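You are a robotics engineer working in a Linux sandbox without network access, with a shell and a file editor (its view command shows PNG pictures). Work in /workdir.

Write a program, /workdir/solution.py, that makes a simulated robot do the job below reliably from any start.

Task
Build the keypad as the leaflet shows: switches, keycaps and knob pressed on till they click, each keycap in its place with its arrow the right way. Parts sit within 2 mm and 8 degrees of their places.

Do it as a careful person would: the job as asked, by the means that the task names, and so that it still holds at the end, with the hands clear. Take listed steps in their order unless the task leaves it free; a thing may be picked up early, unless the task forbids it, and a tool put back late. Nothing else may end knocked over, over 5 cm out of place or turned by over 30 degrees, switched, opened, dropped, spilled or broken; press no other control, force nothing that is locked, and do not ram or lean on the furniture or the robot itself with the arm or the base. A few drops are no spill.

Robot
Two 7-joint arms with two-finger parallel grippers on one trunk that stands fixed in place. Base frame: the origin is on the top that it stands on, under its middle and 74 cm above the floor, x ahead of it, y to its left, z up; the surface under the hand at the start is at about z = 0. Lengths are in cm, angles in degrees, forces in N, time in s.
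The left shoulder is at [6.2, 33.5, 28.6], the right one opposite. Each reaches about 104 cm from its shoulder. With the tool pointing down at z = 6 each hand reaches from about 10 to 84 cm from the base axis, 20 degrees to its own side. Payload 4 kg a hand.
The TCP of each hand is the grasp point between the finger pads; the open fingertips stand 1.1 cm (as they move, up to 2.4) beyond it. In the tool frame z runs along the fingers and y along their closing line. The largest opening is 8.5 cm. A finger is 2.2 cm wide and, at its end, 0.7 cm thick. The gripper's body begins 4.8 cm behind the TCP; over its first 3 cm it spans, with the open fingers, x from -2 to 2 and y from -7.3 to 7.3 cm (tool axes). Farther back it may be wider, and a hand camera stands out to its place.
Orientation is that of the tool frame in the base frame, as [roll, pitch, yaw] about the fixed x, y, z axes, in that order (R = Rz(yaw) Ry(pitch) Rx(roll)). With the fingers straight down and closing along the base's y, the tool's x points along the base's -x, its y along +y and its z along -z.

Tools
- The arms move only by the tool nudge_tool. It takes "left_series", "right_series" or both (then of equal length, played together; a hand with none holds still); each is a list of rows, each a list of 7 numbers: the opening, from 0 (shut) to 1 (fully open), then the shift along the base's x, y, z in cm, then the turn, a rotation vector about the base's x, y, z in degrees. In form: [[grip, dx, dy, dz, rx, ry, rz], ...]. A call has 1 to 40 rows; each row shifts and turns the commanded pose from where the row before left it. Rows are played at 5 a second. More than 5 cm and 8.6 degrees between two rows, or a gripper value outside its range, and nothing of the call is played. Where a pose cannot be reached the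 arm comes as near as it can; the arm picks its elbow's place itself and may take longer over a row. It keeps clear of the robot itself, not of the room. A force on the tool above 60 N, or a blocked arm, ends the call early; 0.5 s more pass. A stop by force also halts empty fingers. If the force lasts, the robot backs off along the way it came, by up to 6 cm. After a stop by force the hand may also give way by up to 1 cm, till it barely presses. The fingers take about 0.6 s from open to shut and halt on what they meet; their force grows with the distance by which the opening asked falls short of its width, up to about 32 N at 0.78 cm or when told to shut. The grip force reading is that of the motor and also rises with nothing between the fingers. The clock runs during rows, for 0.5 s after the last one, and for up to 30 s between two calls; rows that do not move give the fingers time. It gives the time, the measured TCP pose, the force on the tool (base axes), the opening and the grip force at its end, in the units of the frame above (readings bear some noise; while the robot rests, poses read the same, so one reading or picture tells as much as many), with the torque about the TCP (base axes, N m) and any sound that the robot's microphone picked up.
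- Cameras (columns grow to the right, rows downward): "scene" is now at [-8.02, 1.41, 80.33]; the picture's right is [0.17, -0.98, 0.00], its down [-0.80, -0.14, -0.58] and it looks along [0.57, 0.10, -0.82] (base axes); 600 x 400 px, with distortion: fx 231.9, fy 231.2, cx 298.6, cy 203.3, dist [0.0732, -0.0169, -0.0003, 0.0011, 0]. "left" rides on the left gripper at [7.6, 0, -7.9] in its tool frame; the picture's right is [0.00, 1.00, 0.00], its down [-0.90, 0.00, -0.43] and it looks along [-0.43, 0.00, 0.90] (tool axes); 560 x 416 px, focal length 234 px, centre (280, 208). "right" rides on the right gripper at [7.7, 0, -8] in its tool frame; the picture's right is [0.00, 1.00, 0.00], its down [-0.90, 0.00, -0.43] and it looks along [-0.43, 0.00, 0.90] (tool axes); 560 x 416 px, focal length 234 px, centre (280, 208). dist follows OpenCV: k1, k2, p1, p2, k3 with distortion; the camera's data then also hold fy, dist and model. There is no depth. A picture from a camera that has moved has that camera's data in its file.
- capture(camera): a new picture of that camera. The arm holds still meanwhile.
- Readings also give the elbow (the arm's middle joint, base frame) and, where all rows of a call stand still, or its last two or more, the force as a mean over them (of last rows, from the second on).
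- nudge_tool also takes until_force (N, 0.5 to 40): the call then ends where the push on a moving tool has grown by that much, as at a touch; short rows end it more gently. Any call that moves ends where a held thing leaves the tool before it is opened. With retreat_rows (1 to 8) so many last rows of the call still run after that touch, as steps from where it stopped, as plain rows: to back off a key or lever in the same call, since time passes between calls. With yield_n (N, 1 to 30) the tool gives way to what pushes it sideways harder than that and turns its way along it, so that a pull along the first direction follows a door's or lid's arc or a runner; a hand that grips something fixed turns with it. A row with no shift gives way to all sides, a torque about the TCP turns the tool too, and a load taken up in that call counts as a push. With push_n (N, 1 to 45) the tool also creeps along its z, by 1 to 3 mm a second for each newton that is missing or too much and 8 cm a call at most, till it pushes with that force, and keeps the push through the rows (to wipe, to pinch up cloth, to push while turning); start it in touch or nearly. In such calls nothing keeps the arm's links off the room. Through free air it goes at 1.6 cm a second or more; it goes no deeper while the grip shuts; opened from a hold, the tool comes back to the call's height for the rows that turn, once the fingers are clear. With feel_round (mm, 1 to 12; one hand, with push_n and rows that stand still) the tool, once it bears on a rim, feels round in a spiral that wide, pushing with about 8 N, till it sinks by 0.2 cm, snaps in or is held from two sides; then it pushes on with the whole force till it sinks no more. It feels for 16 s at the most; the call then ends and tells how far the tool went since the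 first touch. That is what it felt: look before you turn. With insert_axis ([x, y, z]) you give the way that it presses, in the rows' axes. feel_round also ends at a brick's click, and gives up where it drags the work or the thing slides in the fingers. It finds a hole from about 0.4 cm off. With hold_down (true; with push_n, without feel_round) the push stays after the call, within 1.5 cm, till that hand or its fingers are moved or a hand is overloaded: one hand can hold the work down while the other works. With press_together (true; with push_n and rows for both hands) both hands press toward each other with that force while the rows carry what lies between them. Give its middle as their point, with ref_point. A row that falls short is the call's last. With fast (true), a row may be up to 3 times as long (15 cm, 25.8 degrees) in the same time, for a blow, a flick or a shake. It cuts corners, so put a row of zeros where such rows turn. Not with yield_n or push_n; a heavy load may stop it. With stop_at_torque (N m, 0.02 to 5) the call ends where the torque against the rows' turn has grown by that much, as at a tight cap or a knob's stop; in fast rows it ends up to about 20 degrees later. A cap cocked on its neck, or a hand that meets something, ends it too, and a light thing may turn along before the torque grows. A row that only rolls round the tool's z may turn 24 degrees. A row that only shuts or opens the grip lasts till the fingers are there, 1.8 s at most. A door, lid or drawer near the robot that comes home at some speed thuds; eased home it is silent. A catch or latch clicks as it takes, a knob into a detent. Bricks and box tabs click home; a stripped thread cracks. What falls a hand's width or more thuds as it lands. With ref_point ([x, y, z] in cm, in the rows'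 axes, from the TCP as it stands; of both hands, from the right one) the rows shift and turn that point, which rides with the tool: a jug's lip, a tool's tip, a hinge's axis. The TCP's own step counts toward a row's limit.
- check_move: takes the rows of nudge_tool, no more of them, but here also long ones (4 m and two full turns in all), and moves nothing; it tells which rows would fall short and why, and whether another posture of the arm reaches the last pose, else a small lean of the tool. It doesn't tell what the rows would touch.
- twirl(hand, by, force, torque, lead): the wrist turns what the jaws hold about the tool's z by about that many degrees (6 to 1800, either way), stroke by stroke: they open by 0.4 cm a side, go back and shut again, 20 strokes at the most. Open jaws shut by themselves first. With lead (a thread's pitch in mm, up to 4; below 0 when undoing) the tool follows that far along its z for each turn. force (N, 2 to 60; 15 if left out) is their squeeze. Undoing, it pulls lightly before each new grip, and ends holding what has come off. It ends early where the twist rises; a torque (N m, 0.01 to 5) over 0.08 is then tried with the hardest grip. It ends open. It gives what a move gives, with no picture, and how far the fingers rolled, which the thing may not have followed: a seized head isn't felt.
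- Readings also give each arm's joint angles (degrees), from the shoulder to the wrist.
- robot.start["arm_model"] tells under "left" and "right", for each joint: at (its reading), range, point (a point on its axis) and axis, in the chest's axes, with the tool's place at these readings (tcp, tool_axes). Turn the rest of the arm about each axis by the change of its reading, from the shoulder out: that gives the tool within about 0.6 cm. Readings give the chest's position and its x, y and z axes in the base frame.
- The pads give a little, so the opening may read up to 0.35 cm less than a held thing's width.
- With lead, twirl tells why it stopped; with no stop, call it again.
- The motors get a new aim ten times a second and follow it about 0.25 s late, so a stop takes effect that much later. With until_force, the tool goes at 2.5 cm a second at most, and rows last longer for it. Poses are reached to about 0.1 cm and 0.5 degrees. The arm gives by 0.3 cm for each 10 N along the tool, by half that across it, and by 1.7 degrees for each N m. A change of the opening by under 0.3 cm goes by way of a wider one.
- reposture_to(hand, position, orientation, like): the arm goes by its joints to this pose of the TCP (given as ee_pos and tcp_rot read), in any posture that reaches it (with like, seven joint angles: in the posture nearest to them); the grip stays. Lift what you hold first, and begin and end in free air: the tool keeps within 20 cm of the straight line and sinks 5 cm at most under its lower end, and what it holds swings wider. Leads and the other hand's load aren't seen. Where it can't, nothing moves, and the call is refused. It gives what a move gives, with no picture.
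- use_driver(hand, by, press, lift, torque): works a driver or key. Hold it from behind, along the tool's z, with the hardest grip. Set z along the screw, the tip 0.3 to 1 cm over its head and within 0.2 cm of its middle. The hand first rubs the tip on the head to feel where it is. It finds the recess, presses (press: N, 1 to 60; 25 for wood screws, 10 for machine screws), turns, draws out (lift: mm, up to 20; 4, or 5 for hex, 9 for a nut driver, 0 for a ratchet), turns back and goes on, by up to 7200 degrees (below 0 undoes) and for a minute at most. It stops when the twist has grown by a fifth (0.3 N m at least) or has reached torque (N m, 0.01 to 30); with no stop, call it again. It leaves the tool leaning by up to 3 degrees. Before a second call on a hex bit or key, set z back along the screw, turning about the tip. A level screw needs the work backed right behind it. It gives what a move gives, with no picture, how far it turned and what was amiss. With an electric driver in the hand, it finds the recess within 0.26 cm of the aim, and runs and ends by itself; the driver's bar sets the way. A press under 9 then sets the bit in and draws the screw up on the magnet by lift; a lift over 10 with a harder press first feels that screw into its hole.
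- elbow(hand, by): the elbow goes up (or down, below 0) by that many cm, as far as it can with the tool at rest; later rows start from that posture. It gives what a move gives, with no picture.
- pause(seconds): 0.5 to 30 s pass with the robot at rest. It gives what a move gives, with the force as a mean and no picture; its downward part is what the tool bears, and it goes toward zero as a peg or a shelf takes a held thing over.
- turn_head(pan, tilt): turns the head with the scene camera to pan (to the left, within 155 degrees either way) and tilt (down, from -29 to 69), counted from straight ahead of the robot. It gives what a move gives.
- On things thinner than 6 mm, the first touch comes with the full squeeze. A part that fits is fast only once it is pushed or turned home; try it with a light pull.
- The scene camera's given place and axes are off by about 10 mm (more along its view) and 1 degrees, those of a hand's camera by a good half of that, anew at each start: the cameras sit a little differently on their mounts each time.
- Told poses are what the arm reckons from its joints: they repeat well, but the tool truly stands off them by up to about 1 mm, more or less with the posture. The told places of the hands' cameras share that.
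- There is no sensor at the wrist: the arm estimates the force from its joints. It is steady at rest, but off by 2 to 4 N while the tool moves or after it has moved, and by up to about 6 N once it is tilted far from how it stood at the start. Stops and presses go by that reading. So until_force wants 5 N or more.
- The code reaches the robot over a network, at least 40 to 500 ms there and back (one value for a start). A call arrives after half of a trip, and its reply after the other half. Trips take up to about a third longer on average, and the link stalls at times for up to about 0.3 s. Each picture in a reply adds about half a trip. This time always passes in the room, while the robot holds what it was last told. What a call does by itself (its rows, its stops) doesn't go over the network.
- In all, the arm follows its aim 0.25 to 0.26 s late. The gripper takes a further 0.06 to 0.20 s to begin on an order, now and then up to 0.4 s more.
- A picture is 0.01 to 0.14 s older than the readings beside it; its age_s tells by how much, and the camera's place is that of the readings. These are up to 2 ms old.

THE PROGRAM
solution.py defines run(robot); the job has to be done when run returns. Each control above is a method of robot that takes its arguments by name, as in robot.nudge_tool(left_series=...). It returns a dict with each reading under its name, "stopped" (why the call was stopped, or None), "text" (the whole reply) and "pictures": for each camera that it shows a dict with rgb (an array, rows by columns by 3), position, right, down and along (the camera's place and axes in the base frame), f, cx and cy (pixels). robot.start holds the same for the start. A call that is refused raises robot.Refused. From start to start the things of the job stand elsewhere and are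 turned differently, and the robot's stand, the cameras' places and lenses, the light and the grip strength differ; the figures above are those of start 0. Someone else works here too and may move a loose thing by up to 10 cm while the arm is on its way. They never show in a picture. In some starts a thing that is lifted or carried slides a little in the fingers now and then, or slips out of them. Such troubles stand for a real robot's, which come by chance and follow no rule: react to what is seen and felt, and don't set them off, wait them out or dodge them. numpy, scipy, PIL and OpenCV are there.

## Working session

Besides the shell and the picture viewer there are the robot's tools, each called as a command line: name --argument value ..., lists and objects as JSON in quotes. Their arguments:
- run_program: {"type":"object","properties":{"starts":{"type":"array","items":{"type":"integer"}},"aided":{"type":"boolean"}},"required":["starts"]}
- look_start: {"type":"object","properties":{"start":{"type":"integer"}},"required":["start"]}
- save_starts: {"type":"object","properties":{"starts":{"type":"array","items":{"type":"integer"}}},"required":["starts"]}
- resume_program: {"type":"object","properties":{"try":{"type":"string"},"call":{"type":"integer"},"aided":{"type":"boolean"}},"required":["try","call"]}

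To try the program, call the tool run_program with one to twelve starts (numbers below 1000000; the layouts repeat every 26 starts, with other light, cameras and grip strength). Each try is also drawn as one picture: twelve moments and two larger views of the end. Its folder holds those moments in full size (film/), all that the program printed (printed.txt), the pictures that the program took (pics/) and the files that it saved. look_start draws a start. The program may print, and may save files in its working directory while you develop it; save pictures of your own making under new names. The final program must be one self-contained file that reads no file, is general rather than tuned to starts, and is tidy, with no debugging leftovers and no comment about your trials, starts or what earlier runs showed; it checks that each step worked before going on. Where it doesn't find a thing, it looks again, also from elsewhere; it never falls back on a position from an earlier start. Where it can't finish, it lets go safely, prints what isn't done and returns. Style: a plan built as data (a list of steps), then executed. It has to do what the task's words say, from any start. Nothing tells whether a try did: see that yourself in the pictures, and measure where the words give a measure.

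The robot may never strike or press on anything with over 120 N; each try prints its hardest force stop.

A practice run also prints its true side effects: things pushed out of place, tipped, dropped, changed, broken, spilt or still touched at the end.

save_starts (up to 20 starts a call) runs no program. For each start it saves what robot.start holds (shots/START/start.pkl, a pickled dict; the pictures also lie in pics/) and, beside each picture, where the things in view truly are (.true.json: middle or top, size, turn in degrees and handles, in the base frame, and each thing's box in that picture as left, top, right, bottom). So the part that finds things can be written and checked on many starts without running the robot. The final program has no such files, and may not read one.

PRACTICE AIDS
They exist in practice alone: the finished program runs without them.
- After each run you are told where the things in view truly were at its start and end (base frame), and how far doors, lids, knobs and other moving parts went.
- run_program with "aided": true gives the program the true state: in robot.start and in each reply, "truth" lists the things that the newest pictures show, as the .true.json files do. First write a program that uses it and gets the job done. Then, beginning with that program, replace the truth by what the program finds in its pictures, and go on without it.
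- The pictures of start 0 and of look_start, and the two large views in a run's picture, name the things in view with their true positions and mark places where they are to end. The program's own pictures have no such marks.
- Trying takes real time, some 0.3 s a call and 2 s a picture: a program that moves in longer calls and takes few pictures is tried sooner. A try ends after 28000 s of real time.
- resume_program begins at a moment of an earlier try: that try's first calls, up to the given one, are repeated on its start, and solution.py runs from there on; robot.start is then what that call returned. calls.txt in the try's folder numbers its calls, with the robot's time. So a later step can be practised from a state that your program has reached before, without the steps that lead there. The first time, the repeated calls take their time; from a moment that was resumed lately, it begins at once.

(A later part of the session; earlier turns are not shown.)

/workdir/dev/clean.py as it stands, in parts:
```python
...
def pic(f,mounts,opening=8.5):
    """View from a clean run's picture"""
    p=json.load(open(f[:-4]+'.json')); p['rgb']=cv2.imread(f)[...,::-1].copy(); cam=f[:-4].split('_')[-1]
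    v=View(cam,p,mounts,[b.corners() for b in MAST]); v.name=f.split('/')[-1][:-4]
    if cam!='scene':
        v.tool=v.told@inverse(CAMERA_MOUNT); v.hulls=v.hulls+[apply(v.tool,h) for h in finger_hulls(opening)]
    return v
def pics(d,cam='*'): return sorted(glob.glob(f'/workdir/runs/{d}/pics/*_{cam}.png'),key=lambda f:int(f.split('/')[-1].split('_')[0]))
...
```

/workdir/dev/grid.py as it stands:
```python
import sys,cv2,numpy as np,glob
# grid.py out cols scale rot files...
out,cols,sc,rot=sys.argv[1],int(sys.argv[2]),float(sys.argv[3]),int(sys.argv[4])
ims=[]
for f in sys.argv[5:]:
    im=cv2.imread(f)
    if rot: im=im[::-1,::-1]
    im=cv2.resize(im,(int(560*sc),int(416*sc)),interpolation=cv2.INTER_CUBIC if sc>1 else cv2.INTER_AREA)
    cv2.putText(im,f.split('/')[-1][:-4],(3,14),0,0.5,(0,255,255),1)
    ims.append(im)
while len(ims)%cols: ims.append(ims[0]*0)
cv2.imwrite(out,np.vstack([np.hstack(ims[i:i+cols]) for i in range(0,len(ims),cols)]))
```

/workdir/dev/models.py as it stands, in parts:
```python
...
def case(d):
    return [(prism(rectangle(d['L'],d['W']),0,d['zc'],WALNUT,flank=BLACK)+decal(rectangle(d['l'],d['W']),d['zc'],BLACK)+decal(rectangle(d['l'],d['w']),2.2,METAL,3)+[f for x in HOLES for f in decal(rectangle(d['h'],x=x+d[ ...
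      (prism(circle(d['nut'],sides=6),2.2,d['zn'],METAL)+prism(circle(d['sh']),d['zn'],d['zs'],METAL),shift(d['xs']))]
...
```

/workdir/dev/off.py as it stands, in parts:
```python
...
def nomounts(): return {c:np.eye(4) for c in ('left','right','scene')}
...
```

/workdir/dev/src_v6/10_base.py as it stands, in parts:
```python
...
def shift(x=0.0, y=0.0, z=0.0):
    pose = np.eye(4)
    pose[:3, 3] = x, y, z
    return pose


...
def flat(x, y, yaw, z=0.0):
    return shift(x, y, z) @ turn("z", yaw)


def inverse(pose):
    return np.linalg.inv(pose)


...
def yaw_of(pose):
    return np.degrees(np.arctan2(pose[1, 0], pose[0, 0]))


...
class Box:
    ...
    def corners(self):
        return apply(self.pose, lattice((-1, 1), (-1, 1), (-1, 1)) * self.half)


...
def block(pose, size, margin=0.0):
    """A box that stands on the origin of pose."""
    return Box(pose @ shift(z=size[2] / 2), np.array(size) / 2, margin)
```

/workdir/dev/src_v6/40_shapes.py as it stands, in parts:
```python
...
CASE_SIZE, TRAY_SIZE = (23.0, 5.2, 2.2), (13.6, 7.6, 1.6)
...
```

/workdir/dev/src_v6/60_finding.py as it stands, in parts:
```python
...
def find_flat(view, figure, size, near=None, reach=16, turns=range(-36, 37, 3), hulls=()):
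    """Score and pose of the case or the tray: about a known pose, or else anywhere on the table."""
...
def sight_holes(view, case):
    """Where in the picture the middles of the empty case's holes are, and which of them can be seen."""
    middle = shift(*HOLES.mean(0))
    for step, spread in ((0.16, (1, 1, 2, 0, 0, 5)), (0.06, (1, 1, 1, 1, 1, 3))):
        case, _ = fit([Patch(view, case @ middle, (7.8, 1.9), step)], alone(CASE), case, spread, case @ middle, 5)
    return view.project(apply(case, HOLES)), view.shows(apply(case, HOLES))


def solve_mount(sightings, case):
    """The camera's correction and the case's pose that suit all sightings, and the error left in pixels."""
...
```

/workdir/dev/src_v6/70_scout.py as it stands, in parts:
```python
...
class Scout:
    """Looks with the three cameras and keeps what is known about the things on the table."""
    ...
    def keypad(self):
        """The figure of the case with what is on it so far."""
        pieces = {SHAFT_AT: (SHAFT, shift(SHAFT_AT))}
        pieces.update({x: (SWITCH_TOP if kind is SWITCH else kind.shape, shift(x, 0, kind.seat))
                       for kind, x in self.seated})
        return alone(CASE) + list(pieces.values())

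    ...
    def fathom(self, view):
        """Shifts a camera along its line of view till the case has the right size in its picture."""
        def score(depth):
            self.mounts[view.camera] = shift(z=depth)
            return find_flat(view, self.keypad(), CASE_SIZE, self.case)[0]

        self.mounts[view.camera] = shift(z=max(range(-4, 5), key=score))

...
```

run_program --starts '[130,131,132,133,134,135,136,137,138,139,140,141]'

```text
start 130: the program ran to its end; ended at 1183 s after 553 calls; force stops 0; side effects: none; picture: runs/024_start130/film.png
truly, at the start (base frame, cm): keypad case middle [59.0, -15.3, 1.9], turned -121.0 degrees; key switch middle [73.1, -22.3, 1.0], turned -100.0 degrees; blue keycap middle [18.9, 7.5, 0.6], turned -123.0 degrees; key switch middle [68.5, -20.3, 1.0], turned 149.0 degrees; green keycap middle [46.8, 8.3, 0.6], turned -130.0 degrees; key switch middle [60.2, -25.8, 1.8], turned 135.0 degrees; orange keycap middle [12.8, 20.0, 0.6], turned 40.0 degrees; key switch middle [65.1, -45.7, 1.0], turned -104.0 degrees; purple keycap middle [27.0, 21.9, 0.6], turned 15.0 degrees; key switch middle [60.2, -31.8, 1.8], turned 135.0 degrees; teal keycap middle [33.9, 19.0, 0.6], turned -72.0 degrees; key switch middle [57.2, -28.8, 1.8], turned 135.0 degrees; red keycap middle [21.0, -3.2, 0.6], turned -23.0 degrees; copper knob middle [36.3, -3.0, 0.9], turned -74.0 degrees; leaflet middle [33.7, -29.9, 13.3], turned 142.0 degrees
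truly, at the end (base frame, cm): keypad case middle [59.0, -15.3, 1.9], turned -121.0 degrees; blue keycap middle [63.4, -7.8, 3.2], turned -120.0 degrees; key switch middle [59.6, -14.3, 2.4], turned -31.0 degrees; green keycap middle [62.2, -10.0, 3.2], turned -121.0 degrees; key switch middle [60.9, -12.1, 2.4], turned -30.0 degrees; orange keycap middle [60.9, -12.1, 3.2], turned -121.0 degrees; purple keycap middle [59.6, -14.3, 3.2], turned -120.0 degrees; key switch middle [63.4, -7.8, 2.4], turned -31.0 degrees; teal keycap middle [58.4, -16.4, 3.2], turned -121.0 degrees; key switch middle [62.2, -10.0, 2.4], turned -30.0 degrees; red keycap middle [57.1, -18.6, 3.2], turned -121.0 degrees; copper knob middle [55.0, -22.1, 3.4], turned -11.0 degrees
The keypad is built.

start 131: the program ran to its end; ended at 1136 s after 635 calls; force stops 0; side effects: none; picture: runs/024_start131/film.png
truly, at the start (base frame, cm): keypad case middle [21.9, 9.2, 1.9], turned -19.0 degrees; key switch middle [20.7, 44.2, 1.8], turned -90.0 degrees; blue keycap middle [29.3, -19.4, 0.6], turned -63.0 degrees; key switch middle [20.7, 40.0, 1.8], turned -90.0 degrees; green keycap middle [22.3, -2.2, 0.6], turned -121.0 degrees; key switch middle [34.5, 22.3, 1.0], turned -148.0 degrees; orange keycap middle [29.3, -30.4, 0.6], turned -2.0 degrees; key switch middle [29.7, 45.1, 0.8], turned -165.0 degrees; purple keycap middle [16.4, -23.6, 0.6], turned -175.0 degrees; key switch middle [25.8, 30.4, 1.0], turned 139.0 degrees; teal keycap middle [16.0, -15.4, 0.6], turned -72.0 degrees; key switch middle [21.1, 27.0, 1.0], turned -43.0 degrees; red keycap middle [29.4, -14.5, 0.6], turned -44.0 degrees; copper knob middle [30.5, -0.8, 0.9], turned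 5.0 degrees; leaflet middle [51.8, 10.3, 13.3], turned -101.0 degrees
truly, at the end (base frame, cm): keypad case middle [21.9, 9.2, 1.9], turned -19.0 degrees; blue keycap middle [13.7, 12.1, 3.2], turned -20.0 degrees; green keycap middle [16.0, 11.3, 3.2], turned -17.0 degrees; orange keycap middle [18.4, 10.5, 3.2], turned -20.0 degrees; purple keycap middle [20.7, 9.6, 3.2], turned -21.0 degrees; teal keycap middle [23.1, 8.8, 3.2], turned -19.0 degrees; red keycap middle [25.5, 8.0, 3.2], turned -20.0 degrees; copper knob middle [29.3, 6.7, 3.4], turned -162.0 degrees
The keypad is built.

start 132: the program ran to its end; ended at 1190 s after 707 calls; force stops 0; side effects: none; picture: runs/024_start132/film.png
truly, at the start (base frame, cm): keypad case middle [45.7, 5.4, 1.9], turned 1.0 degrees; key switch middle [22.7, -25.0, 1.0], turned 132.0 degrees; blue keycap middle [66.7, 16.9, 0.6], turned 58.0 degrees; key switch middle [25.6, -11.1, 1.0], turned 79.0 degrees; green keycap middle [64.1, 2.7, 0.6], turned 115.0 degrees; key switch middle [42.8, -18.2, 1.0], turned -137.0 degrees; orange keycap middle [58.1, 31.7, 0.6], turned 66.0 degrees; key switch middle [17.0, -35.6, 1.0], turned -116.0 degrees; purple keycap middle [73.9, 26.2, 0.6], turned 111.0 degrees; key switch middle [16.9, -14.8, 0.8], turned 93.0 degrees; teal keycap middle [65.0, 21.6, 0.6], turned 87.0 degrees; key switch middle [36.4, -10.5, 1.0], turned -42.0 degrees; red keycap middle [55.7, 25.5, 0.6], turned -6.0 degrees; copper knob middle [58.2, 17.0, 0.9], turned -88.0 degrees; leaflet middle [30.6, 27.4, 13.3], turned 41.0 degrees
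truly, at the end (base frame, cm): keypad case middle [45.7, 5.3, 1.9], turned 1.0 degrees; blue keycap middle [37.0, 5.2, 3.2], turned 1.0 degrees; green keycap middle [39.5, 5.2, 3.2], turned 2.0 degrees; orange keycap middle [42.0, 5.3, 3.2], turned 1.0 degrees; purple keycap middle [44.5, 5.3, 3.2], turned 0.0 degrees; teal keycap middle [47.0, 5.3, 3.2], turned 0.0 degrees; red keycap middle [49.5, 5.3, 3.2], turned 1.0 degrees; copper knob middle [53.6, 5.4, 3.4], turned 93.0 degrees
truly, parts that move: desk lamp switch slides from 0 (shut) to 2 (open) mm: -0 at the start, -0 to -0 on the way, -0 at the end
The keypad is built.

start 133: the program ran to its end; ended at 1622 s after 717 calls; force stops 0; side effects: none; picture: runs/024_start133/film.png
truly, at the start (base frame, cm): keypad case middle [54.2, -20.6, 1.9], turned 125.0 degrees; key switch middle [19.1, -7.5, 1.0], turned 71.0 degrees; blue keycap middle [77.8, -4.6, 0.6], turned -123.0 degrees; key switch middle [25.0, -14.3, 1.8], turned 0.0 degrees; green keycap middle [69.6, -23.9, 0.6], turned -160.0 degrees; key switch middle [44.4, -3.1, 1.0], turned -87.0 degrees; key switch middle [12.2, -3.7, 1.0], turned 71.0 degrees; purple keycap middle [89.4, -8.1, 0.6], turned 68.0 degrees; key switch middle [27.2, 11.0, 1.0], turned 33.0 degrees; teal keycap middle [75.8, -25.8, 0.6], turned -57.0 degrees; key switch middle [37.2, -9.4, 1.0], turned -145.0 degrees; red keycap middle [60.8, -5.9, 0.6], turned -133.0 degrees; copper knob middle [69.2, -17.0, 0.9], turned -122.0 degrees; leaflet middle [54.9, 14.2, 13.3], turned -4.0 degrees
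truly, at the end (base frame, cm): keypad case middle [54.2, -20.6, 1.9], turned 125.0 degrees; blue keycap middle [59.2, -27.7, 3.2], turned 124.0 degrees; green keycap middle [57.7, -25.7, 3.2], turned 125.0 degrees; orange keycap middle [56.3, -23.6, 3.2], turned 125.0 degrees; purple keycap middle [54.8, -21.6, 3.2], turned 125.0 degrees; teal keycap middle [53.4, -19.5, 3.2], turned 125.0 degrees; red keycap middle [52.0, -17.5, 3.2], turned 126.0 degrees; copper knob middle [49.6, -14.1, 3.4], turned 37.0 degrees
switch into hole 4: the switch has slid in the fingers
The keypad is built.

start 134: the program ran to its end; ended at 1235 s after 619 calls; force stops 0; side effects: none; picture: runs/024_start134/film.png
truly, at the start (base frame, cm): keypad case middle [40.6, 13.6, 1.9], turned 30.0 degrees; key switch middle [66.4, -10.7, 1.0], turned 100.0 degrees; blue keycap middle [15.5, 23.7, 0.6], turned -87.0 degrees; key switch middle [56.1, -14.6, 1.8], turned 135.0 degrees; green keycap middle [20.4, 19.2, 0.6], turned -4.0 degrees; key switch middle [55.5, -1.3, 1.0], turned -11.0 degrees; orange keycap middle [10.0, 20.5, 0.6], turned -108.0 degrees; key switch middle [56.1, -20.6, 1.8], turned 135.0 degrees; purple keycap middle [27.5, 35.7, 0.6], turned -69.0 degrees; key switch middle [53.1, -17.6, 1.8], turned 135.0 degrees; teal keycap middle [31.8, 26.0, 0.6], turned 95.0 degrees; key switch middle [45.7, -18.1, 1.0], turned -61.0 degrees; red keycap middle [11.5, 3.6, 0.6], turned 115.0 degrees; copper knob middle [25.9, 13.5, 0.9], turned 0.0 degrees; leaflet middle [26.9, -19.8, 13.3], turned 137.0 degrees
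truly, at the end (base frame, cm): keypad case middle [40.6, 13.6, 1.9], turned 30.0 degrees; blue keycap middle [33.1, 9.2, 3.2], turned 30.0 degrees; green keycap middle [35.2, 10.5, 3.2], turned 30.0 degrees; orange keycap middle [37.4, 11.7, 3.2], turned 30.0 degrees; purple keycap middle [39.6, 13.0, 3.2], turned 31.0 degrees; teal keycap middle [41.7, 14.2, 3.2], turned 30.0 degrees; red keycap middle [43.9, 15.5, 3.2], turned 30.0 degrees; copper knob middle [47.4, 17.5, 3.4], turned 178.0 degrees
The keypad is built.

start 135: the program ran to its end; ended at 1770 s after 1045 calls; force stops 0; side effects: none; picture: runs/024_start135/film.png
truly, at the start (base frame, cm): keypad case middle [54.6, -5.0, 1.9], turned -31.0 degrees; key switch middle [44.3, -39.2, 1.8], turned 90.0 degrees; blue keycap middle [38.1, 26.1, 0.6], turned -28.0 degrees; key switch middle [44.0, -25.2, 0.8], turned -64.0 degrees; green keycap middle [53.1, 22.8, 0.6], turned 132.0 degrees; key switch middle [47.8, -17.4, 1.0], turned -111.0 degrees; orange keycap middle [32.1, 24.2, 0.6], turned -106.0 degrees; key switch middle [29.4, -28.3, 1.0], turned -118.0 degrees; purple keycap middle [41.7, 37.1, 0.6], turned 138.0 degrees; key switch middle [36.3, -33.5, 0.8], turned 165.0 degrees; teal keycap middle [43.3, 14.5, 0.6], turned -102.0 degrees; key switch middle [38.5, -25.6, 1.0], turned -65.0 degrees; red keycap middle [36.9, 10.2, 0.6], turned 39.0 degrees; copper knob middle [49.3, 6.7, 0.9], turned -25.0 degrees; leaflet middle [18.4, -1.7, 13.3], turned 95.0 degrees
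truly, at the end (base frame, cm): keypad case middle [54.6, -5.0, 1.9], turned -31.0 degrees; blue keycap middle [47.2, -0.5, 3.2], turned -32.0 degrees; green keycap middle [49.3, -1.8, 3.2], turned -31.0 degrees; orange keycap middle [51.4, -3.1, 3.2], turned -32.0 degrees; purple keycap middle [53.6, -4.4, 3.2], turned -31.0 degrees; teal keycap middle [55.7, -5.7, 3.2], turned -32.0 degrees; red keycap middle [57.9, -7.0, 3.2], turned -31.0 degrees; copper knob middle [61.4, -9.1, 3.4], turned -179.0 degrees
switch into hole 1: the switch has slid in the fingers
switch into hole 2: the switch has slid in the fingers
switch into hole 4: the switch has slid in the fingers
switch into hole 4: the switch has slid in the fingers
blue keycap onto switch 1: stopped (left hand): the held thing left the tool; the commanded pose is now the measured one
orange keycap onto switch 3: the orange keycap has slid in the fingers
The keypad is built.

start 136: the program ran to its end; ended at 1372 s after 782 calls; force stops 0; side effects: none; picture: runs/024_start136/film.png
truly, at the start (base frame, cm): keypad case middle [31.6, -5.9, 1.9], turned 1.0 degrees; key switch middle [36.6, -25.2, 1.0], turned -105.0 degrees; blue keycap middle [67.1, 23.3, 0.6], turned 136.0 degrees; key switch middle [38.2, -28.7, 1.0], turned 52.0 degrees; green keycap middle [47.8, 12.5, 0.6], turned 2.0 degrees; key switch middle [39.2, -18.1, 1.0], turned 0.0 degrees; orange keycap middle [65.8, 34.9, 0.6], turned 3.0 degrees; key switch middle [8.1, -21.9, 1.0], turned -19.0 degrees; purple keycap middle [73.0, 13.0, 0.6], turned -123.0 degrees; key switch middle [17.8, -17.7, 1.8], turned 45.0 degrees; teal keycap middle [68.5, 5.7, 0.6], turned 82.0 degrees; key switch middle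 [20.7, -14.8, 1.8], turned 45.0 degrees; red keycap middle [55.4, 11.5, 0.6], turned -75.0 degrees; copper knob middle [49.2, 6.7, 0.9], turned -24.0 degrees; leaflet middle [32.5, 27.0, 13.3], turned 48.0 degrees
truly, at the end (base frame, cm): keypad case middle [31.6, -6.0, 1.9], turned 1.0 degrees; blue keycap middle [22.9, -6.2, 3.2], turned 0.0 degrees; green keycap middle [25.4, -6.1, 3.2], turned 1.0 degrees; orange keycap middle [27.9, -6.1, 3.2], turned 2.0 degrees; purple keycap middle [30.4, -6.0, 3.2], turned 1.0 degrees; teal keycap middle [32.9, -5.9, 3.2], turned 2.0 degrees; red keycap middle [35.4, -5.9, 3.2], turned 2.0 degrees; copper knob middle [39.5, -5.8, 3.4], turned 129.0 degrees
switch into hole 3: stopped (left hand): the held thing left the tool; the commanded pose is now the measured one
switch into hole 3: the switch has slid in the fingers
switch into hole 5: the switch has slid in the fingers
orange keycap onto switch 3: stopped (left hand): the held thing left the tool; the commanded pose is now the measured one
The keypad is built.

start 137: the program ran to its end; ended at 1184 s after 589 calls; force stops 0; side effects: none; picture: runs/024_start137/film.png
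truly, at the start (base frame, cm): keypad case middle [43.4, -13.9, 1.9], turned 102.0 degrees; key switch middle [44.5, -47.0, 1.0], turned 10.0 degrees; blue keycap middle [31.6, 23.6, 0.6], turned -60.0 degrees; key switch middle [44.3, -35.0, 1.8], turned 90.0 degrees; green keycap middle [31.0, 3.3, 0.6], turned 8.0 degrees; key switch middle [44.3, -30.8, 1.8], turned 90.0 degrees; key switch middle [29.4, -44.3, 1.0], turned -139.0 degrees; purple keycap middle [29.2, 28.0, 0.6], turned -51.0 degrees; key switch middle [24.4, -29.3, 1.0], turned 101.0 degrees; teal keycap middle [36.0, 26.8, 0.6], turned 21.0 degrees; key switch middle [34.1, -28.8, 1.0], turned -101.0 degrees; red keycap middle [48.4, 23.7, 0.6], turned 71.0 degrees; copper knob middle [49.1, 4.7, 0.9], turned 79.0 degrees; leaflet middle [17.7, 1.3, 13.3], turned 89.0 degrees
truly, at the end (base frame, cm): keypad case middle [43.4, -13.9, 1.9], turned 102.0 degrees; blue keycap middle [45.2, -22.4, 3.2], turned 102.0 degrees; green keycap middle [44.7, -20.0, 3.2], turned 102.0 degrees; orange keycap middle [44.2, -17.5, 3.2], turned 102.0 degrees; purple keycap middle [43.6, -15.1, 3.2], turned 102.0 degrees; teal keycap middle [43.1, -12.6, 3.2], turned 102.0 degrees; red keycap middle [42.6, -10.2, 3.2], turned 102.0 degrees; copper knob middle [41.8, -6.2, 3.4], turned 154.0 degrees
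The keypad is built.

start 138: the program ran to its end; ended at 971 s after 554 calls; force stops 0; side effects: none; picture: runs/024_start138/film.png
truly, at the start (base frame, cm): keypad case middle [50.9, 3.8, 1.9], turned -75.0 degrees; key switch middle [56.7, -20.7, 1.0], turned -25.0 degrees; blue keycap middle [37.5, 23.7, 0.6], turned 93.0 degrees; key switch middle [58.1, -15.0, 1.0], turned -84.0 degrees; green keycap middle [41.9, 17.9, 0.6], turned 171.0 degrees; key switch middle [52.3, -16.5, 1.0], turned -69.0 degrees; orange keycap middle [31.5, 27.9, 0.6], turned -170.0 degrees; key switch middle [40.1, -29.2, 1.8], turned 90.0 degrees; purple keycap middle [51.6, 50.1, 0.6], turned -19.0 degrees; key switch middle [40.1, -25.0, 1.8], turned 90.0 degrees; teal keycap middle [51.9, 36.3, 0.6], turned 75.0 degrees; key switch middle [39.8, -3.8, 1.0], turned 178.0 degrees; red keycap middle [32.2, 20.1, 0.6], turned 85.0 degrees; copper knob middle [47.8, 22.3, 0.9], turned -151.0 degrees; leaflet middle [16.5, 3.5, 13.3], turned 92.0 degrees
truly, at the end (base frame, cm): keypad case middle [51.0, 3.8, 1.9], turned -76.0 degrees; blue keycap middle [48.8, 12.2, 3.2], turned -76.0 degrees; green keycap middle [49.4, 9.8, 3.2], turned -74.0 degrees; orange keycap middle [50.0, 7.4, 3.2], turned -76.0 degrees; purple keycap middle [50.7, 4.9, 3.2], turned -77.0 degrees; teal keycap middle [51.3, 2.5, 3.2], turned -77.0 degrees; red keycap middle [51.9, 0.1, 3.2], turned -75.0 degrees; copper knob middle [52.9, -3.9, 3.4], turned -44.0 degrees
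The keypad is built.

start 139: the program ran to its end; ended at 1541 s after 814 calls; force stops 0; side effects: none; picture: runs/024_start139/film.png
truly, at the start (base frame, cm): keypad case middle [15.1, 3.3, 1.9], turned -113.0 degrees; key switch middle [17.8, 34.8, 1.0], turned 143.0 degrees; blue keycap middle [27.8, -28.3, 0.6], turned 33.0 degrees; key switch middle [20.7, 30.0, 1.8], turned -90.0 degrees; green keycap middle [28.7, -15.4, 0.6], turned 112.0 degrees; key switch middle [20.7, 25.8, 1.8], turned -90.0 degrees; orange keycap middle [18.6, -27.6, 0.6], turned 115.0 degrees; key switch middle [30.8, 36.0, 1.0], turned -65.0 degrees; purple keycap middle [29.4, -41.9, 0.6], turned -147.0 degrees; key switch middle [30.1, 30.0, 1.0], turned -19.0 degrees; teal keycap middle [23.7, -34.0, 0.6], turned 121.0 degrees; key switch middle [24.9, 25.8, 1.8], turned -90.0 degrees; red keycap middle [29.1, -23.9, 0.6], turned -97.0 degrees; copper knob middle [15.5, -14.4, 0.9], turned 81.0 degrees; leaflet middle [48.4, -11.1, 13.3], turned -104.0 degrees; red pencil middle [59.2, 69.8, 8.0], turned 179.0 degrees
truly, at the end (base frame, cm): keypad case middle [15.1, 3.3, 1.9], turned -113.0 degrees; blue keycap middle [18.5, 11.3, 3.2], turned -113.0 degrees; green keycap middle [17.5, 9.0, 3.2], turned -113.0 degrees; orange keycap middle [16.5, 6.7, 3.2], turned -113.0 degrees; purple keycap middle [15.6, 4.4, 3.2], turned -113.0 degrees; teal keycap middle [14.6, 2.1, 3.2], turned -113.0 degrees; red keycap middle [13.6, -0.2, 3.2], turned -113.0 degrees; copper knob middle [12.0, -4.0, 3.4], turned 61.0 degrees
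switch into hole 1: the switch has slid in the fingers
switch into hole 1: stopped (right hand): the held thing left the tool; the commanded pose is now the measured one
purple keycap onto switch 4: the fingers did not close on the purple keycap
The keypad is built.

start 140: the program ran to its end; ended at 1310 s after 666 calls; force stops 0; side effects: none; picture: runs/024_start140/film.png
truly, at the start (base frame, cm): keypad case middle [39.8, 1.7, 1.9], turned 146.0 degrees; key switch middle [71.2, -15.4, 1.0], turned -45.0 degrees; blue keycap middle [9.3, 10.9, 0.6], turned 34.0 degrees; key switch middle [58.3, -8.0, 1.0], turned 26.0 degrees; green keycap middle [38.6, 16.8, 0.6], turned -38.0 degrees; key switch middle [50.1, -17.7, 1.0], turned 115.0 degrees; orange keycap middle [12.5, 13.6, 0.6], turned -104.0 degrees; key switch middle [60.0, -34.3, 1.0], turned 162.0 degrees; purple keycap middle [26.0, 16.3, 0.6], turned -81.0 degrees; key switch middle [52.0, -34.5, 1.0], turned 40.0 degrees; teal keycap middle [22.7, 19.8, 0.6], turned -61.0 degrees; key switch middle [54.7, -23.3, 1.0], turned 18.0 degrees; red keycap middle [20.3, 8.9, 0.6], turned 19.0 degrees; copper knob middle [29.9, -0.6, 0.9], turned -27.0 degrees; leaflet middle [26.5, -22.8, 13.3], turned 148.0 degrees
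truly, at the end (base frame, cm): keypad case middle [41.0, 7.1, 1.9], turned 153.0 degrees; key switch middle [37.7, 8.8, 2.4], turned 153.0 degrees; blue keycap middle [48.8, 3.2, 3.2], turned 153.0 degrees; key switch middle [39.9, 7.7, 2.4], turned -28.0 degrees; green keycap middle [46.6, 4.3, 3.2], turned 153.0 degrees; key switch middle [46.6, 4.3, 2.4], turned 153.0 degrees; orange keycap middle [44.3, 5.4, 3.2], turned 153.0 degrees; purple keycap middle [42.1, 6.5, 3.2], turned 153.0 degrees; key switch middle [44.3, 5.4, 2.4], turned -118.0 degrees; teal keycap middle [39.9, 7.7, 3.2], turned 152.0 degrees; red keycap middle [37.7, 8.8, 3.2], turned 151.0 degrees; copper knob middle [34.0, 10.6, 3.4], turned -85.0 degrees
calibrate the left camera: the views of the case do not agree
switch into hole 1: the switch does not go on
The keypad is built.

start 141: the program ran to its end; ended at 1132 s after 612 calls; force stops 0; side effects: none; picture: runs/024_start141/film.png
truly, at the start (base frame, cm): keypad case middle [44.8, -1.6, 1.9], turned 114.0 degrees; key switch middle [75.5, -11.9, 1.0], turned 116.0 degrees; blue keycap middle [23.2, 21.2, 0.6], turned 4.0 degrees; key switch middle [63.1, -21.7, 1.8], turned 135.0 degrees; green keycap middle [24.8, 5.2, 0.6], turned -101.0 degrees; key switch middle [59.3, -12.6, 1.0], turned -122.0 degrees; orange keycap middle [17.3, 14.1, 0.6], turned 22.0 degrees; key switch middle [69.0, -29.5, 1.0], turned 71.0 degrees; purple keycap middle [28.0, 36.3, 0.6], turned 137.0 degrees; key switch middle [51.3, -27.9, 1.0], turned 113.0 degrees; teal keycap middle [17.0, 21.7, 0.6], turned 139.0 degrees; key switch middle [50.0, -23.1, 1.0], turned 34.0 degrees; red keycap middle [20.8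, 10.1, 0.6], turned -17.0 degrees; copper knob middle [50.1, 12.6, 0.9], turned -66.0 degrees; leaflet middle [29.0, -27.2, 13.3], turned 140.0 degrees
truly, at the end (base frame, cm): keypad case middle [44.8, -1.5, 1.9], turned 115.0 degrees; blue keycap middle [48.5, -9.4, 3.2], turned 113.0 degrees; green keycap middle [47.4, -7.2, 3.2], turned 115.0 degrees; orange keycap middle [46.4, -4.9, 3.2], turned 114.0 degrees; purple keycap middle [45.3, -2.6, 3.2], turned 115.0 degrees; teal keycap middle [44.3, -0.3, 3.2], turned 115.0 degrees; red keycap middle [43.3, 1.9, 3.2], turned 115.0 degrees; copper knob middle [41.5, 5.6, 3.4], turned -41.0 degrees
switch into hole 1: the switch has slid in the fingers
The keypad is built.
```

```bash
cd /workdir; ls runs/024_start140 runs/024_start140/film; cat /tmp/t62.txt | sort -k1,1 | awk '{print}' | cut -c1-130 | head -90
```

```text
runs/024_start140:
calls.txt
film
film.png
pics
printed.txt
solution.py

runs/024_start140/film:
00_0s.png
01_46s.png
02_102s.png
03_150s.png
04_217s.png
05_323s.png
06_458s.png
07_626s.png
08_845s.png
09_989s.png
10_1160s.png
11_1310s.png
023_start107 111 [89.1 -8.7  0.7] t125 0.52 floor 0.0 ('purple keycap', 0, '0.73')
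023_start107 133 [ 70.3 -22.4   0.9] t140 0.55 floor 0.0 ('copper knob', 0, '5.54')
023_start107 26 [ 55.4 -24.2   1.7] t127 0.52 floor 0.0 ('key switch', 92, '2.64')
023_start107 46 [14.9 -1.6  0.8] t133 0.56 floor 0.0 ('key switch', 0, '3.37')
023_start107 59 [21.7 19.2  1. ] t144 0.76 floor 0.0 ('key switch', 144, '0.10')
023_start111 111 [27.9 26.9  0.6] t128 0.76 floor -1.7763568394002505e-15 ('purple keycap', 0, '1.66')
023_start111 157 [44.6 -7.6  1.2] t121 0.57 floor 0.0 ('key switch', 0, '3.41')
023_start111 24 [ 45.3 -29.    1.2] t150 0.55 floor 0.0 ('key switch', 0, '2.17')
023_start111 47 [ 31.9 -29.3   0.7] t135 0.55 floor 0.0 ('key switch', 92, '5.04')
023_start111 64 [52.5  0.2  1.2] t142 0.55 floor 0.0 ('copper knob', 0, '5.64')
023_start111 76 [ 39.2 -29.    1.1] t152 0.50 floor 0.0 ('key switch', 92, '4.90')
023_start111 76 [ 42.8 -21.5   1.3] t125 0.60 floor 0.0 ('key switch', 0, '2.77')
023_start114 94 [40.1  4.   1.3] t131 0.52 floor 0.0 ('key switch', 0, '2.36')
023_start114 94 [44.2  0.7  1.2] t165 0.50 floor 0.0 ('key switch', 0, '2.11')
023_start116 104 [ 54.5 -19.4   0.9] t139 0.62 floor 1.7763568394002505e-15 ('key switch', 144, '0.09')
023_start116 24 [ 59.7 -16.7   1.1] t146 0.51 floor -1.7763568394002505e-15 ('key switch', 92, '3.33')
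023_start116 51 [ 54.5 -19.3   0.9] t140 0.74 floor 1.7763568394002505e-15 ('key switch', 144, '0.07')
023_start116 62 [ 69.1 -15.4   1. ] t140 0.51 floor 0.0 ('key switch', 92, '4.76')
023_start116 75 [60.1 -2.6  0.9] t133 0.51 floor 0.0 ('key switch', 0, '3.01')
023_start116 85 [13.1 10.6  0.9] t143 0.55 floor 0.0 ('blue keycap', 0, '4.19')
023_start117 105 [67.   9.9  0.8] t156 0.74 floor 0.0 ('blue keycap', 180, '1.64')
023_start117 141 [67.   9.9  0.7] t158 0.77 floor 0.0 ('blue keycap', 180, '1.66')
023_start117 177 [ 72.5 -14.    0.8] t135 0.55 floor 0.0 ('purple keycap', 0, '0.51')
023_start117 181 [ 69.9 -17.4   0.8] t139 0.52 floor 0.0 ('purple keycap', 0, '0.54')
023_start117 183 [ 69.9 -17.4   0.9] t139 0.52 floor -1.7763568394002505e-15 ('purple keycap', 0, '0.57')
023_start117 58 [16.7 -8.9  1. ] t136 0.55 floor -1.7763568394002505e-15 ('key switch', 92, '4.94')
023_start117 79 [79.  -1.2  1.1] t137 0.57 floor 0.0 ('blue keycap', 0, '3.34')
023_start118 117 [ 50.2 -23.    1. ] t138 0.58 floor 0.0 ('green keycap', 180, '4.59')
023_start118 31 [18.7 -9.3  0.9] t136 0.51 floor 0.0 ('key switch', 0, '2.40')
023_start118 71 [ 46.8 -22.6   0.4] t145 0.51 floor 0.0 ('key switch', 0, '4.14')
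023_start118 82 [40.7 -1.4  0.9] t147 0.56 floor 0.0 ('key switch', 92, '2.25')
023_start118 82 [47.3 -1.4  1.1] t145 0.57 floor 0.0 ('key switch', 92, '4.69')
023_start119 128 [19.4 10.3  1.4] t139 0.51 floor 0.0 ('key switch', 0, '2.31')
023_start119 30 [19.6 23.9  1. ] t150 0.53 floor 0.0 ('key switch', 0, '2.28')
023_start119 73 [12.9 15.   1. ] t180 0.53 floor 0.0 ('key switch', 0, '6.66')
023_start119 75 [19.6 24.   0.9] t136 0.52 floor 0.0 ('key switch', 92, '3.61')
023_start120 24 [ 59.7 -16.7   1.2] t156 0.57 floor 0.0 ('key switch', 0, '5.36')
023_start120 69 [ 59.6 -16.8   1.1] t163 0.54 floor 0.0 ('key switch', 92, '7.40')
023_start120 79 [ 59.7 -16.7   1.1] t146 0.53 floor 0.0 ('key switch', 0, '6.36')
023_start121 137 [16.7  7.1  0.8] t144 0.53 floor 0.0 ('teal keycap', 0, '5.48')
023_start121 22 [ 64.7 -29.    0.8] t141 0.51 floor 0.0 ('key switch', 0, '2.31')
023_start122 103 [55.8 33.8  0.9] t120 0.51 floor 0.0 ('purple keycap', 0, '0.63')
023_start122 28 [60.1  2.1  1. ] t126 0.51 floor 0.0 ('key switch', 92, '2.75')
023_start122 39 [ 44.1 -23.7   1. ] t147 0.53 floor 1.7763568394002505e-15 ('key switch', 0, '2.49')
023_start123 42 [ 61.  -37.6   0.9] t135 0.53 floor 0.0 ('key switch', 0, '2.17')
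023_start123 73 [ 59.6 -16.9   1. ] t180 0.53 floor 0.0 ('key switch', 0, '6.21')
023_start123 73 [ 59.7 -16.8   1.5] t161 0.53 floor 0.0 ('key switch', 0, '6.11')
023_start123 91 [42.5  9.1  1.1] t130 0.54 floor 0.0 ('key switch', 0, '2.51')
023_start124 33 [90.5 14.4  1.2] t145 0.56 floor 0.0 ('key switch', 0, '4.49')
023_start124 59 [64.   3.9  0.9] t145 0.78 floor 1.7763568394002505e-15 ('key switch', 144, '0.05')
023_start124 70 [64.   3.9  0.9] t141 0.74 floor 0.0 ('key switch', 144, '0.05')
023_start124 89 [90.4 14.3  1.3] t133 0.56 floor 0.0 ('copper knob', 0, '50.32')
023_start124 89 [97.2 20.8  1. ] t180 0.54 floor 0.0 ('copper knob', 0, '56.22')
023_start124 91 [79.   8.9  1.1] t142 0.50 floor 0.0 ('copper knob', 0, '40.97')
```

View /workdir/runs/024_start140/film.png

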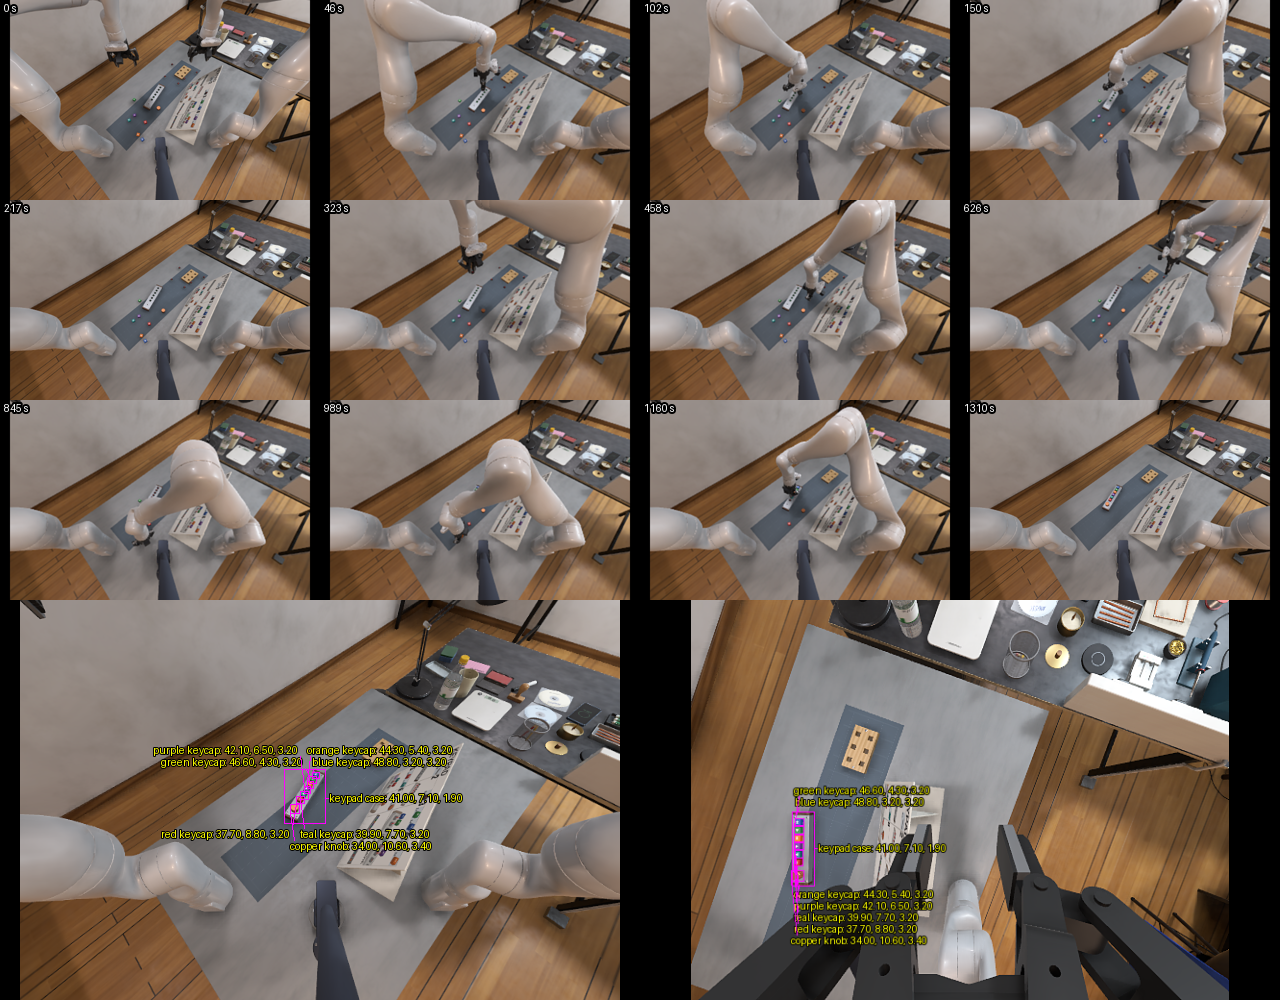

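```bash
cd /workdir; cmp solution.py runs/024_start140/solution.py && echo same; awk '{printf "%s:%s:%s ", $1,$2,substr($4,1,3)} END{print ""}' runs/024_start140/calls.txt | cut -c1-3300; ls runs/024_start140/pics/*.png | sed 's/.*\///' | head -60 | tr '\n' ' '; cat dev/t52.py
```

```text
same
1:1.3:nud 2:1.6:cap 3:3.3:nud 4:3.6:cap 5:8.4:rep 6:12.9:rep 7:14.2:pau 8:19.0:rep 9:23.8:rep 10:25.1:pau 11:25.4:cap 12:25.8:cap 13:27.3:tur 14:27.6:cap 15:40.6:rep 16:42.7:rep 17:44.9:rep 18:46.2:pau 19:46.5:cap 20:61.3:rep 21:62.7:pau 22:63.0:cap 23:70.2:rep 24:71.5:pau 25:71.8:cap 26:74.5:rep 27:75.8:pau 28:76.1:cap 29:81.1:rep 30:82.4:pau 31:82.7:cap 32:90.6:rep 33:91.9:pau 34:92.2:cap 35:102.3:rep 36:103.6:pau 37:103.9:cap 38:107.9:rep 39:109.2:pau 40:109.5:cap 41:117.6:rep 42:118.9:pau 43:119.2:cap 44:124.8:rep 45:128.1:rep 46:131.3:rep 47:132.6:pau 48:135.0:rep 49:137.3:rep 50:139.8:rep 51:141.0:pau 52:141.3:cap 53:150.0:rep 54:151.3:pau 55:151.6:cap 56:166.1:rep 57:167.3:rep 58:168.6:pau 59:168.9:cap 60:171.5:rep 61:176.9:rep 62:178.6:rep 63:179.8:pau 64:180.1:cap 65:182.7:rep 66:188.6:rep 67:189.9:rep 68:191.2:pau 69:191.4:cap 70:194.5:rep 71:196.4:rep 72:198.4:rep 73:199.7:pau 74:200.0:cap 75:204.3:rep 76:207.4:rep 77:208.7:pau 78:208.9:cap 79:212.4:rep 80:215.4:rep 81:216.7:pau 82:217.0:cap 83:220.2:rep 84:222.6:rep 85:225.3:rep 86:226.6:pau 87:226.9:cap 88:229.9:rep 89:231.2:pau 90:231.5:cap 91:242.1:rep 92:243.4:pau 93:243.7:cap 94:263.1:rep 95:264.4:pau 96:264.6:cap 97:270.4:rep 98:271.6:pau 99:271.9:cap 100:289.3:nud 101:291.8:rep 102:293.1:pau 103:293.3:che 104:293.6:cap 105:296.0:nud 106:297.4:nud 107:298.6:nud 108:299.9:nud 109:300.2:cap 110:301.8:nud 111:303.1:nud 112:306.7:rep 113:310.3:rep 114:311.6:pau 115:311.9:cap 116:314.2:rep 117:315.5:pau 118:315.8:cap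 119:321.6:rep 120:322.9:pau 121:323.2:cap 122:326.6:rep 123:328.7:rep 124:330.0:pau 125:330.3:cap 126:332.7:rep 127:334.0:pau 128:334.3:cap 129:338.1:rep 130:339.4:pau 131:339.7:cap 132:343.2:rep 133:344.5:pau 134:344.8:cap 135:349.6:rep 136:350.9:pau 137:351.2:cap 138:353.8:rep 139:355.1:pau 140:355.3:cap 141:359.2:rep 142:360.5:pau 143:360.8:cap 144:364.3:rep 145:365.6:pau 146:365.9:cap 147:370.9:rep 148:372.2:pau 149:372.5:cap 150:377.7:rep 151:379.0:pau 152:379.3:cap 153:386.0:rep 154:387.3:pau 155:387.5:cap 156:389.8:nud 157:391.3:nud 158:392.3:nud 159:393.7:nud 160:395.1:nud 161:396.6:nud 162:396.9:cap 163:398.9:nud 164:400.3:nud 165:401.4:nud 166:402.8:nud 167:404.3:nud 168:405.9:nud 169:406.9:nud 170:410.0:rep 171:411.3:pau 172:413.3:nud 173:414.5:nud 174:415.5:nud 175:416.4:nud 176:417.4:nud 177:418.4:nud 178:419.8:nud 179:421.4:nud 180:422.5:nud 181:424.1:nud 182:425.6:rep 183:426.9:pau 184:427.2:cap 185:433.5:rep 186:434.8:pau 187:435.1:cap 188:441.0:nud 189:450.4:rep 190:451.7:pau 191:452.0:che 192:452.3:cap 193:454.7:nud 194:456.3:nud 195:457.5:nud 196:459.1:nud 197:459.4:cap 198:460.9:nud 199:462.3:nud 200:472.1:rep 201:473.4:pau 202:473.7:cap 203:476.0:nud 204:477.5:nud 205:478.5:nud 206:479.9:nud 207:481.2:nud 208:482.6:nud 209:484.4:nud 210:486.0:nud 211:487.2:nud 212:489.2:rep 213:491.0:rep 214:492.2:pau 215:492.5:cap 216:496.2:rep 217:497.5:pau 218:497.8:cap 219:504.3:nud 220:507.0:rep 221:508.3:pau 222:508.6:che 223:509.0:cap 224:511.4:nud 225:512.8:nud 226:514.0:nud 227:515.3:nud 228:515.6:cap 229:517.1:nud 230:518.5:nud 231:520.0:rep 232:521.6:rep 233:522.8:pau 234:523.1:cap 235:525.6:nud 236:527.0:nud 237:528.0:nud 238:529.3:nud 239:530.7:nud 240:532.1:nud 241:533.9:nud 242:535.5:nud 243:536.7:nud 244:539.1:rep 245:541.6:rep 246:542.9:pau 247
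000_left.png 000_right.png 000_scene.png 002_left.png 004_right.png 014_left.png 015_right.png 017_scene.png 024_left.png 028_left.png 032_left.png 036_left.png 040_left.png 044_left.png 048_left.png 052_left.png 056_left.png 068_right.png 072_right.png 077_right.png 083_right.png 089_right.png 095_right.png 099_right.png 104_scene.png 109_right.png 113_right.png 117_right.png 121_right.png 124_right.png 130_right.png 135_right.png 142_right.png 145_right.png 149_right.png 153_right.png 156_right.png 159_right.png 163_right.png 166_right.png 169_right.png 172_right.png 176_right.png 179_right.png 182_right.png 186_right.png 193_right.png 216_right.png 220_right.png 225_right.png 231_right.png 236_right.png 250_right.png 253_right.png 259_right.png 264_right.png 270_right.png 284_right.png 287_right.png 293_right.png exec(open('/workdir/dev/clean.py').read())
M=pickle.load(open('dev/m021.pkl','rb')); s=int(sys.argv[1]); a,b=map(int,sys.argv[2:4]); m=M[s][0]; ims=[]
for f in pics(f'021_start{s}'):
    n=int(f.split('/')[-1].split('_')[0])
    if a<=n<=b and 'scene' not in f:
        v=pic(f,m,3.5); im=v.rgb[110:330,180:380].copy()
        cv2.putText(im,v.name[:6]+' %.0f,%.0f,%.0f t%.0f'%(*v.tool[:3,3],180-tilt_of(v.tool)),(2,12),0,0.42,(255,255,0)); ims.append(im)
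print(len(ims)); sheet(ims[:56],8)
```

```bash
cd /workdir && P=runs/024_start140/pics && python dev/grid.py dev/g.png 4 0.6 0 $P/024_left.png $P/028_left.png $P/032_left.png $P/036_left.png $P/142_right.png $P/145_right.png $P/149_right.png $P/153_right.png $P/159_right.png $P/166_right.png $P/186_right.png $P/193_right.png
```

```text
(no output)
```

View /workdir/dev/g.png

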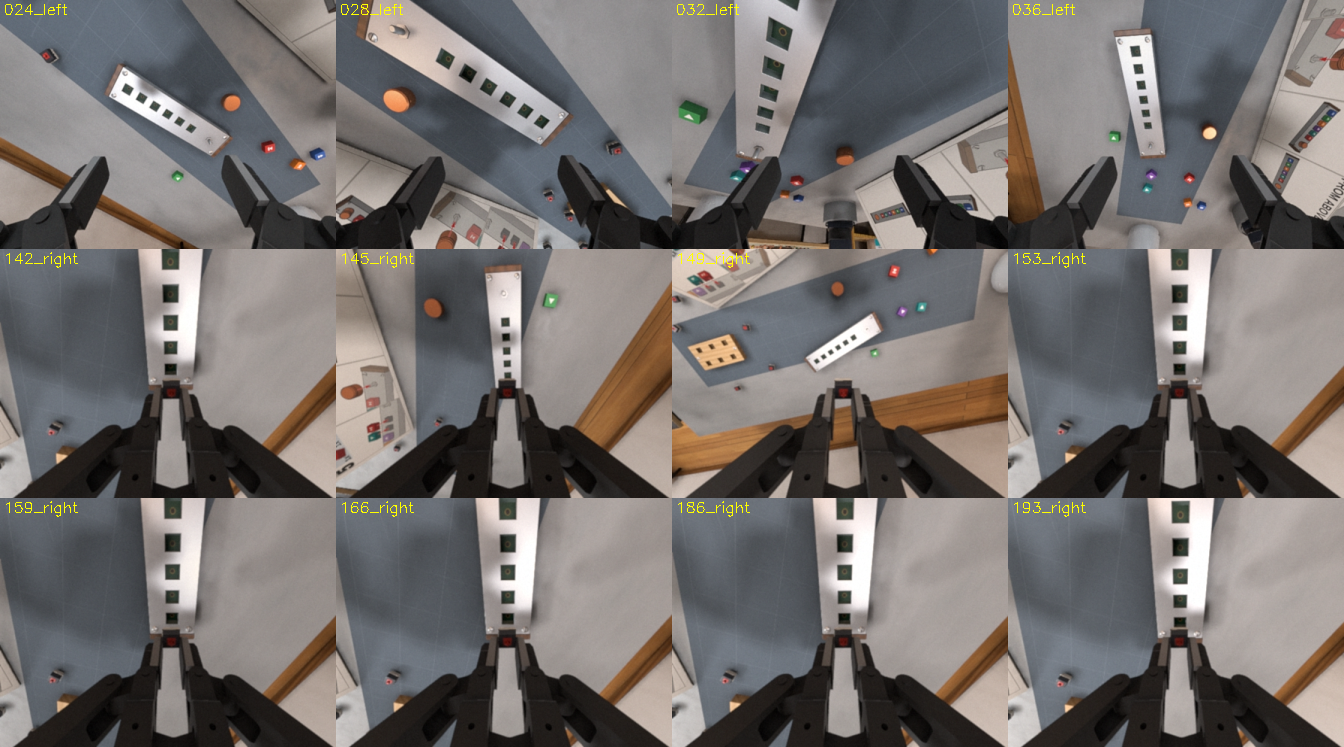

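```bash
cd /workdir && cat > dev/t63.py <<'E'
exec(open('/workdir/dev/clean.py').read())
d='024_start140'; case=flat(41.0,7.1,153); m=nomounts(); S=[]
for f in pics(d,'right')[3:8]:
    v=pic(f,m)
    if not S:
        sc=Scout(None); sc.mounts=m; sc.case=case; sc.fathom(v)
    score,c=find_flat(v,sc.keypad(),CASE_SIZE,case)
    S.append((v,*sight_holes(v,c))); m['right'],case,e=solve_mount(S,c)
print(case[:3,3],yaw_of(case),e); sc.case=case
for n in (142,153,159,166,172,179,186,193):
    v=pic(f'/workdir/runs/{d}/pics/{n}_right.png',m,1.55)
    h=[block(v.tool@shift(z=1.4),(1.6,1.6,2)).corners()]
    s,c=find_flat(v,sc.keypad(),CASE_SIZE,case,12,hulls=h)
    s0,_=find_flat(v,sc.keypad(),CASE_SIZE,case,0.5,[0],h)
    print(n,'best %.3f'%s,(inverse(case)@c)[:2,3].round(2),'in place %.3f'%s0)
E
python dev/t63.py
```

```text
[41.125  7.048  0.   ] 152.86691167383725 0.18491020954180382
142 best 0.699 [-2.5  -0.02] in place 0.671
153 best 0.703 [0. 0.] in place 0.675
159 best 0.700 [-2.5  -0.02] in place 0.683
166 best 0.701 [-2.5  -0.02] in place 0.674
172 best 0.699 [0. 0.] in place 0.675
179 best 0.698 [-2.5  -0.02] in place 0.663
186 best 0.702 [0. 0.] in place 0.674
193 best 0.684 [-2.5  -0.02] in place 0.649
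```

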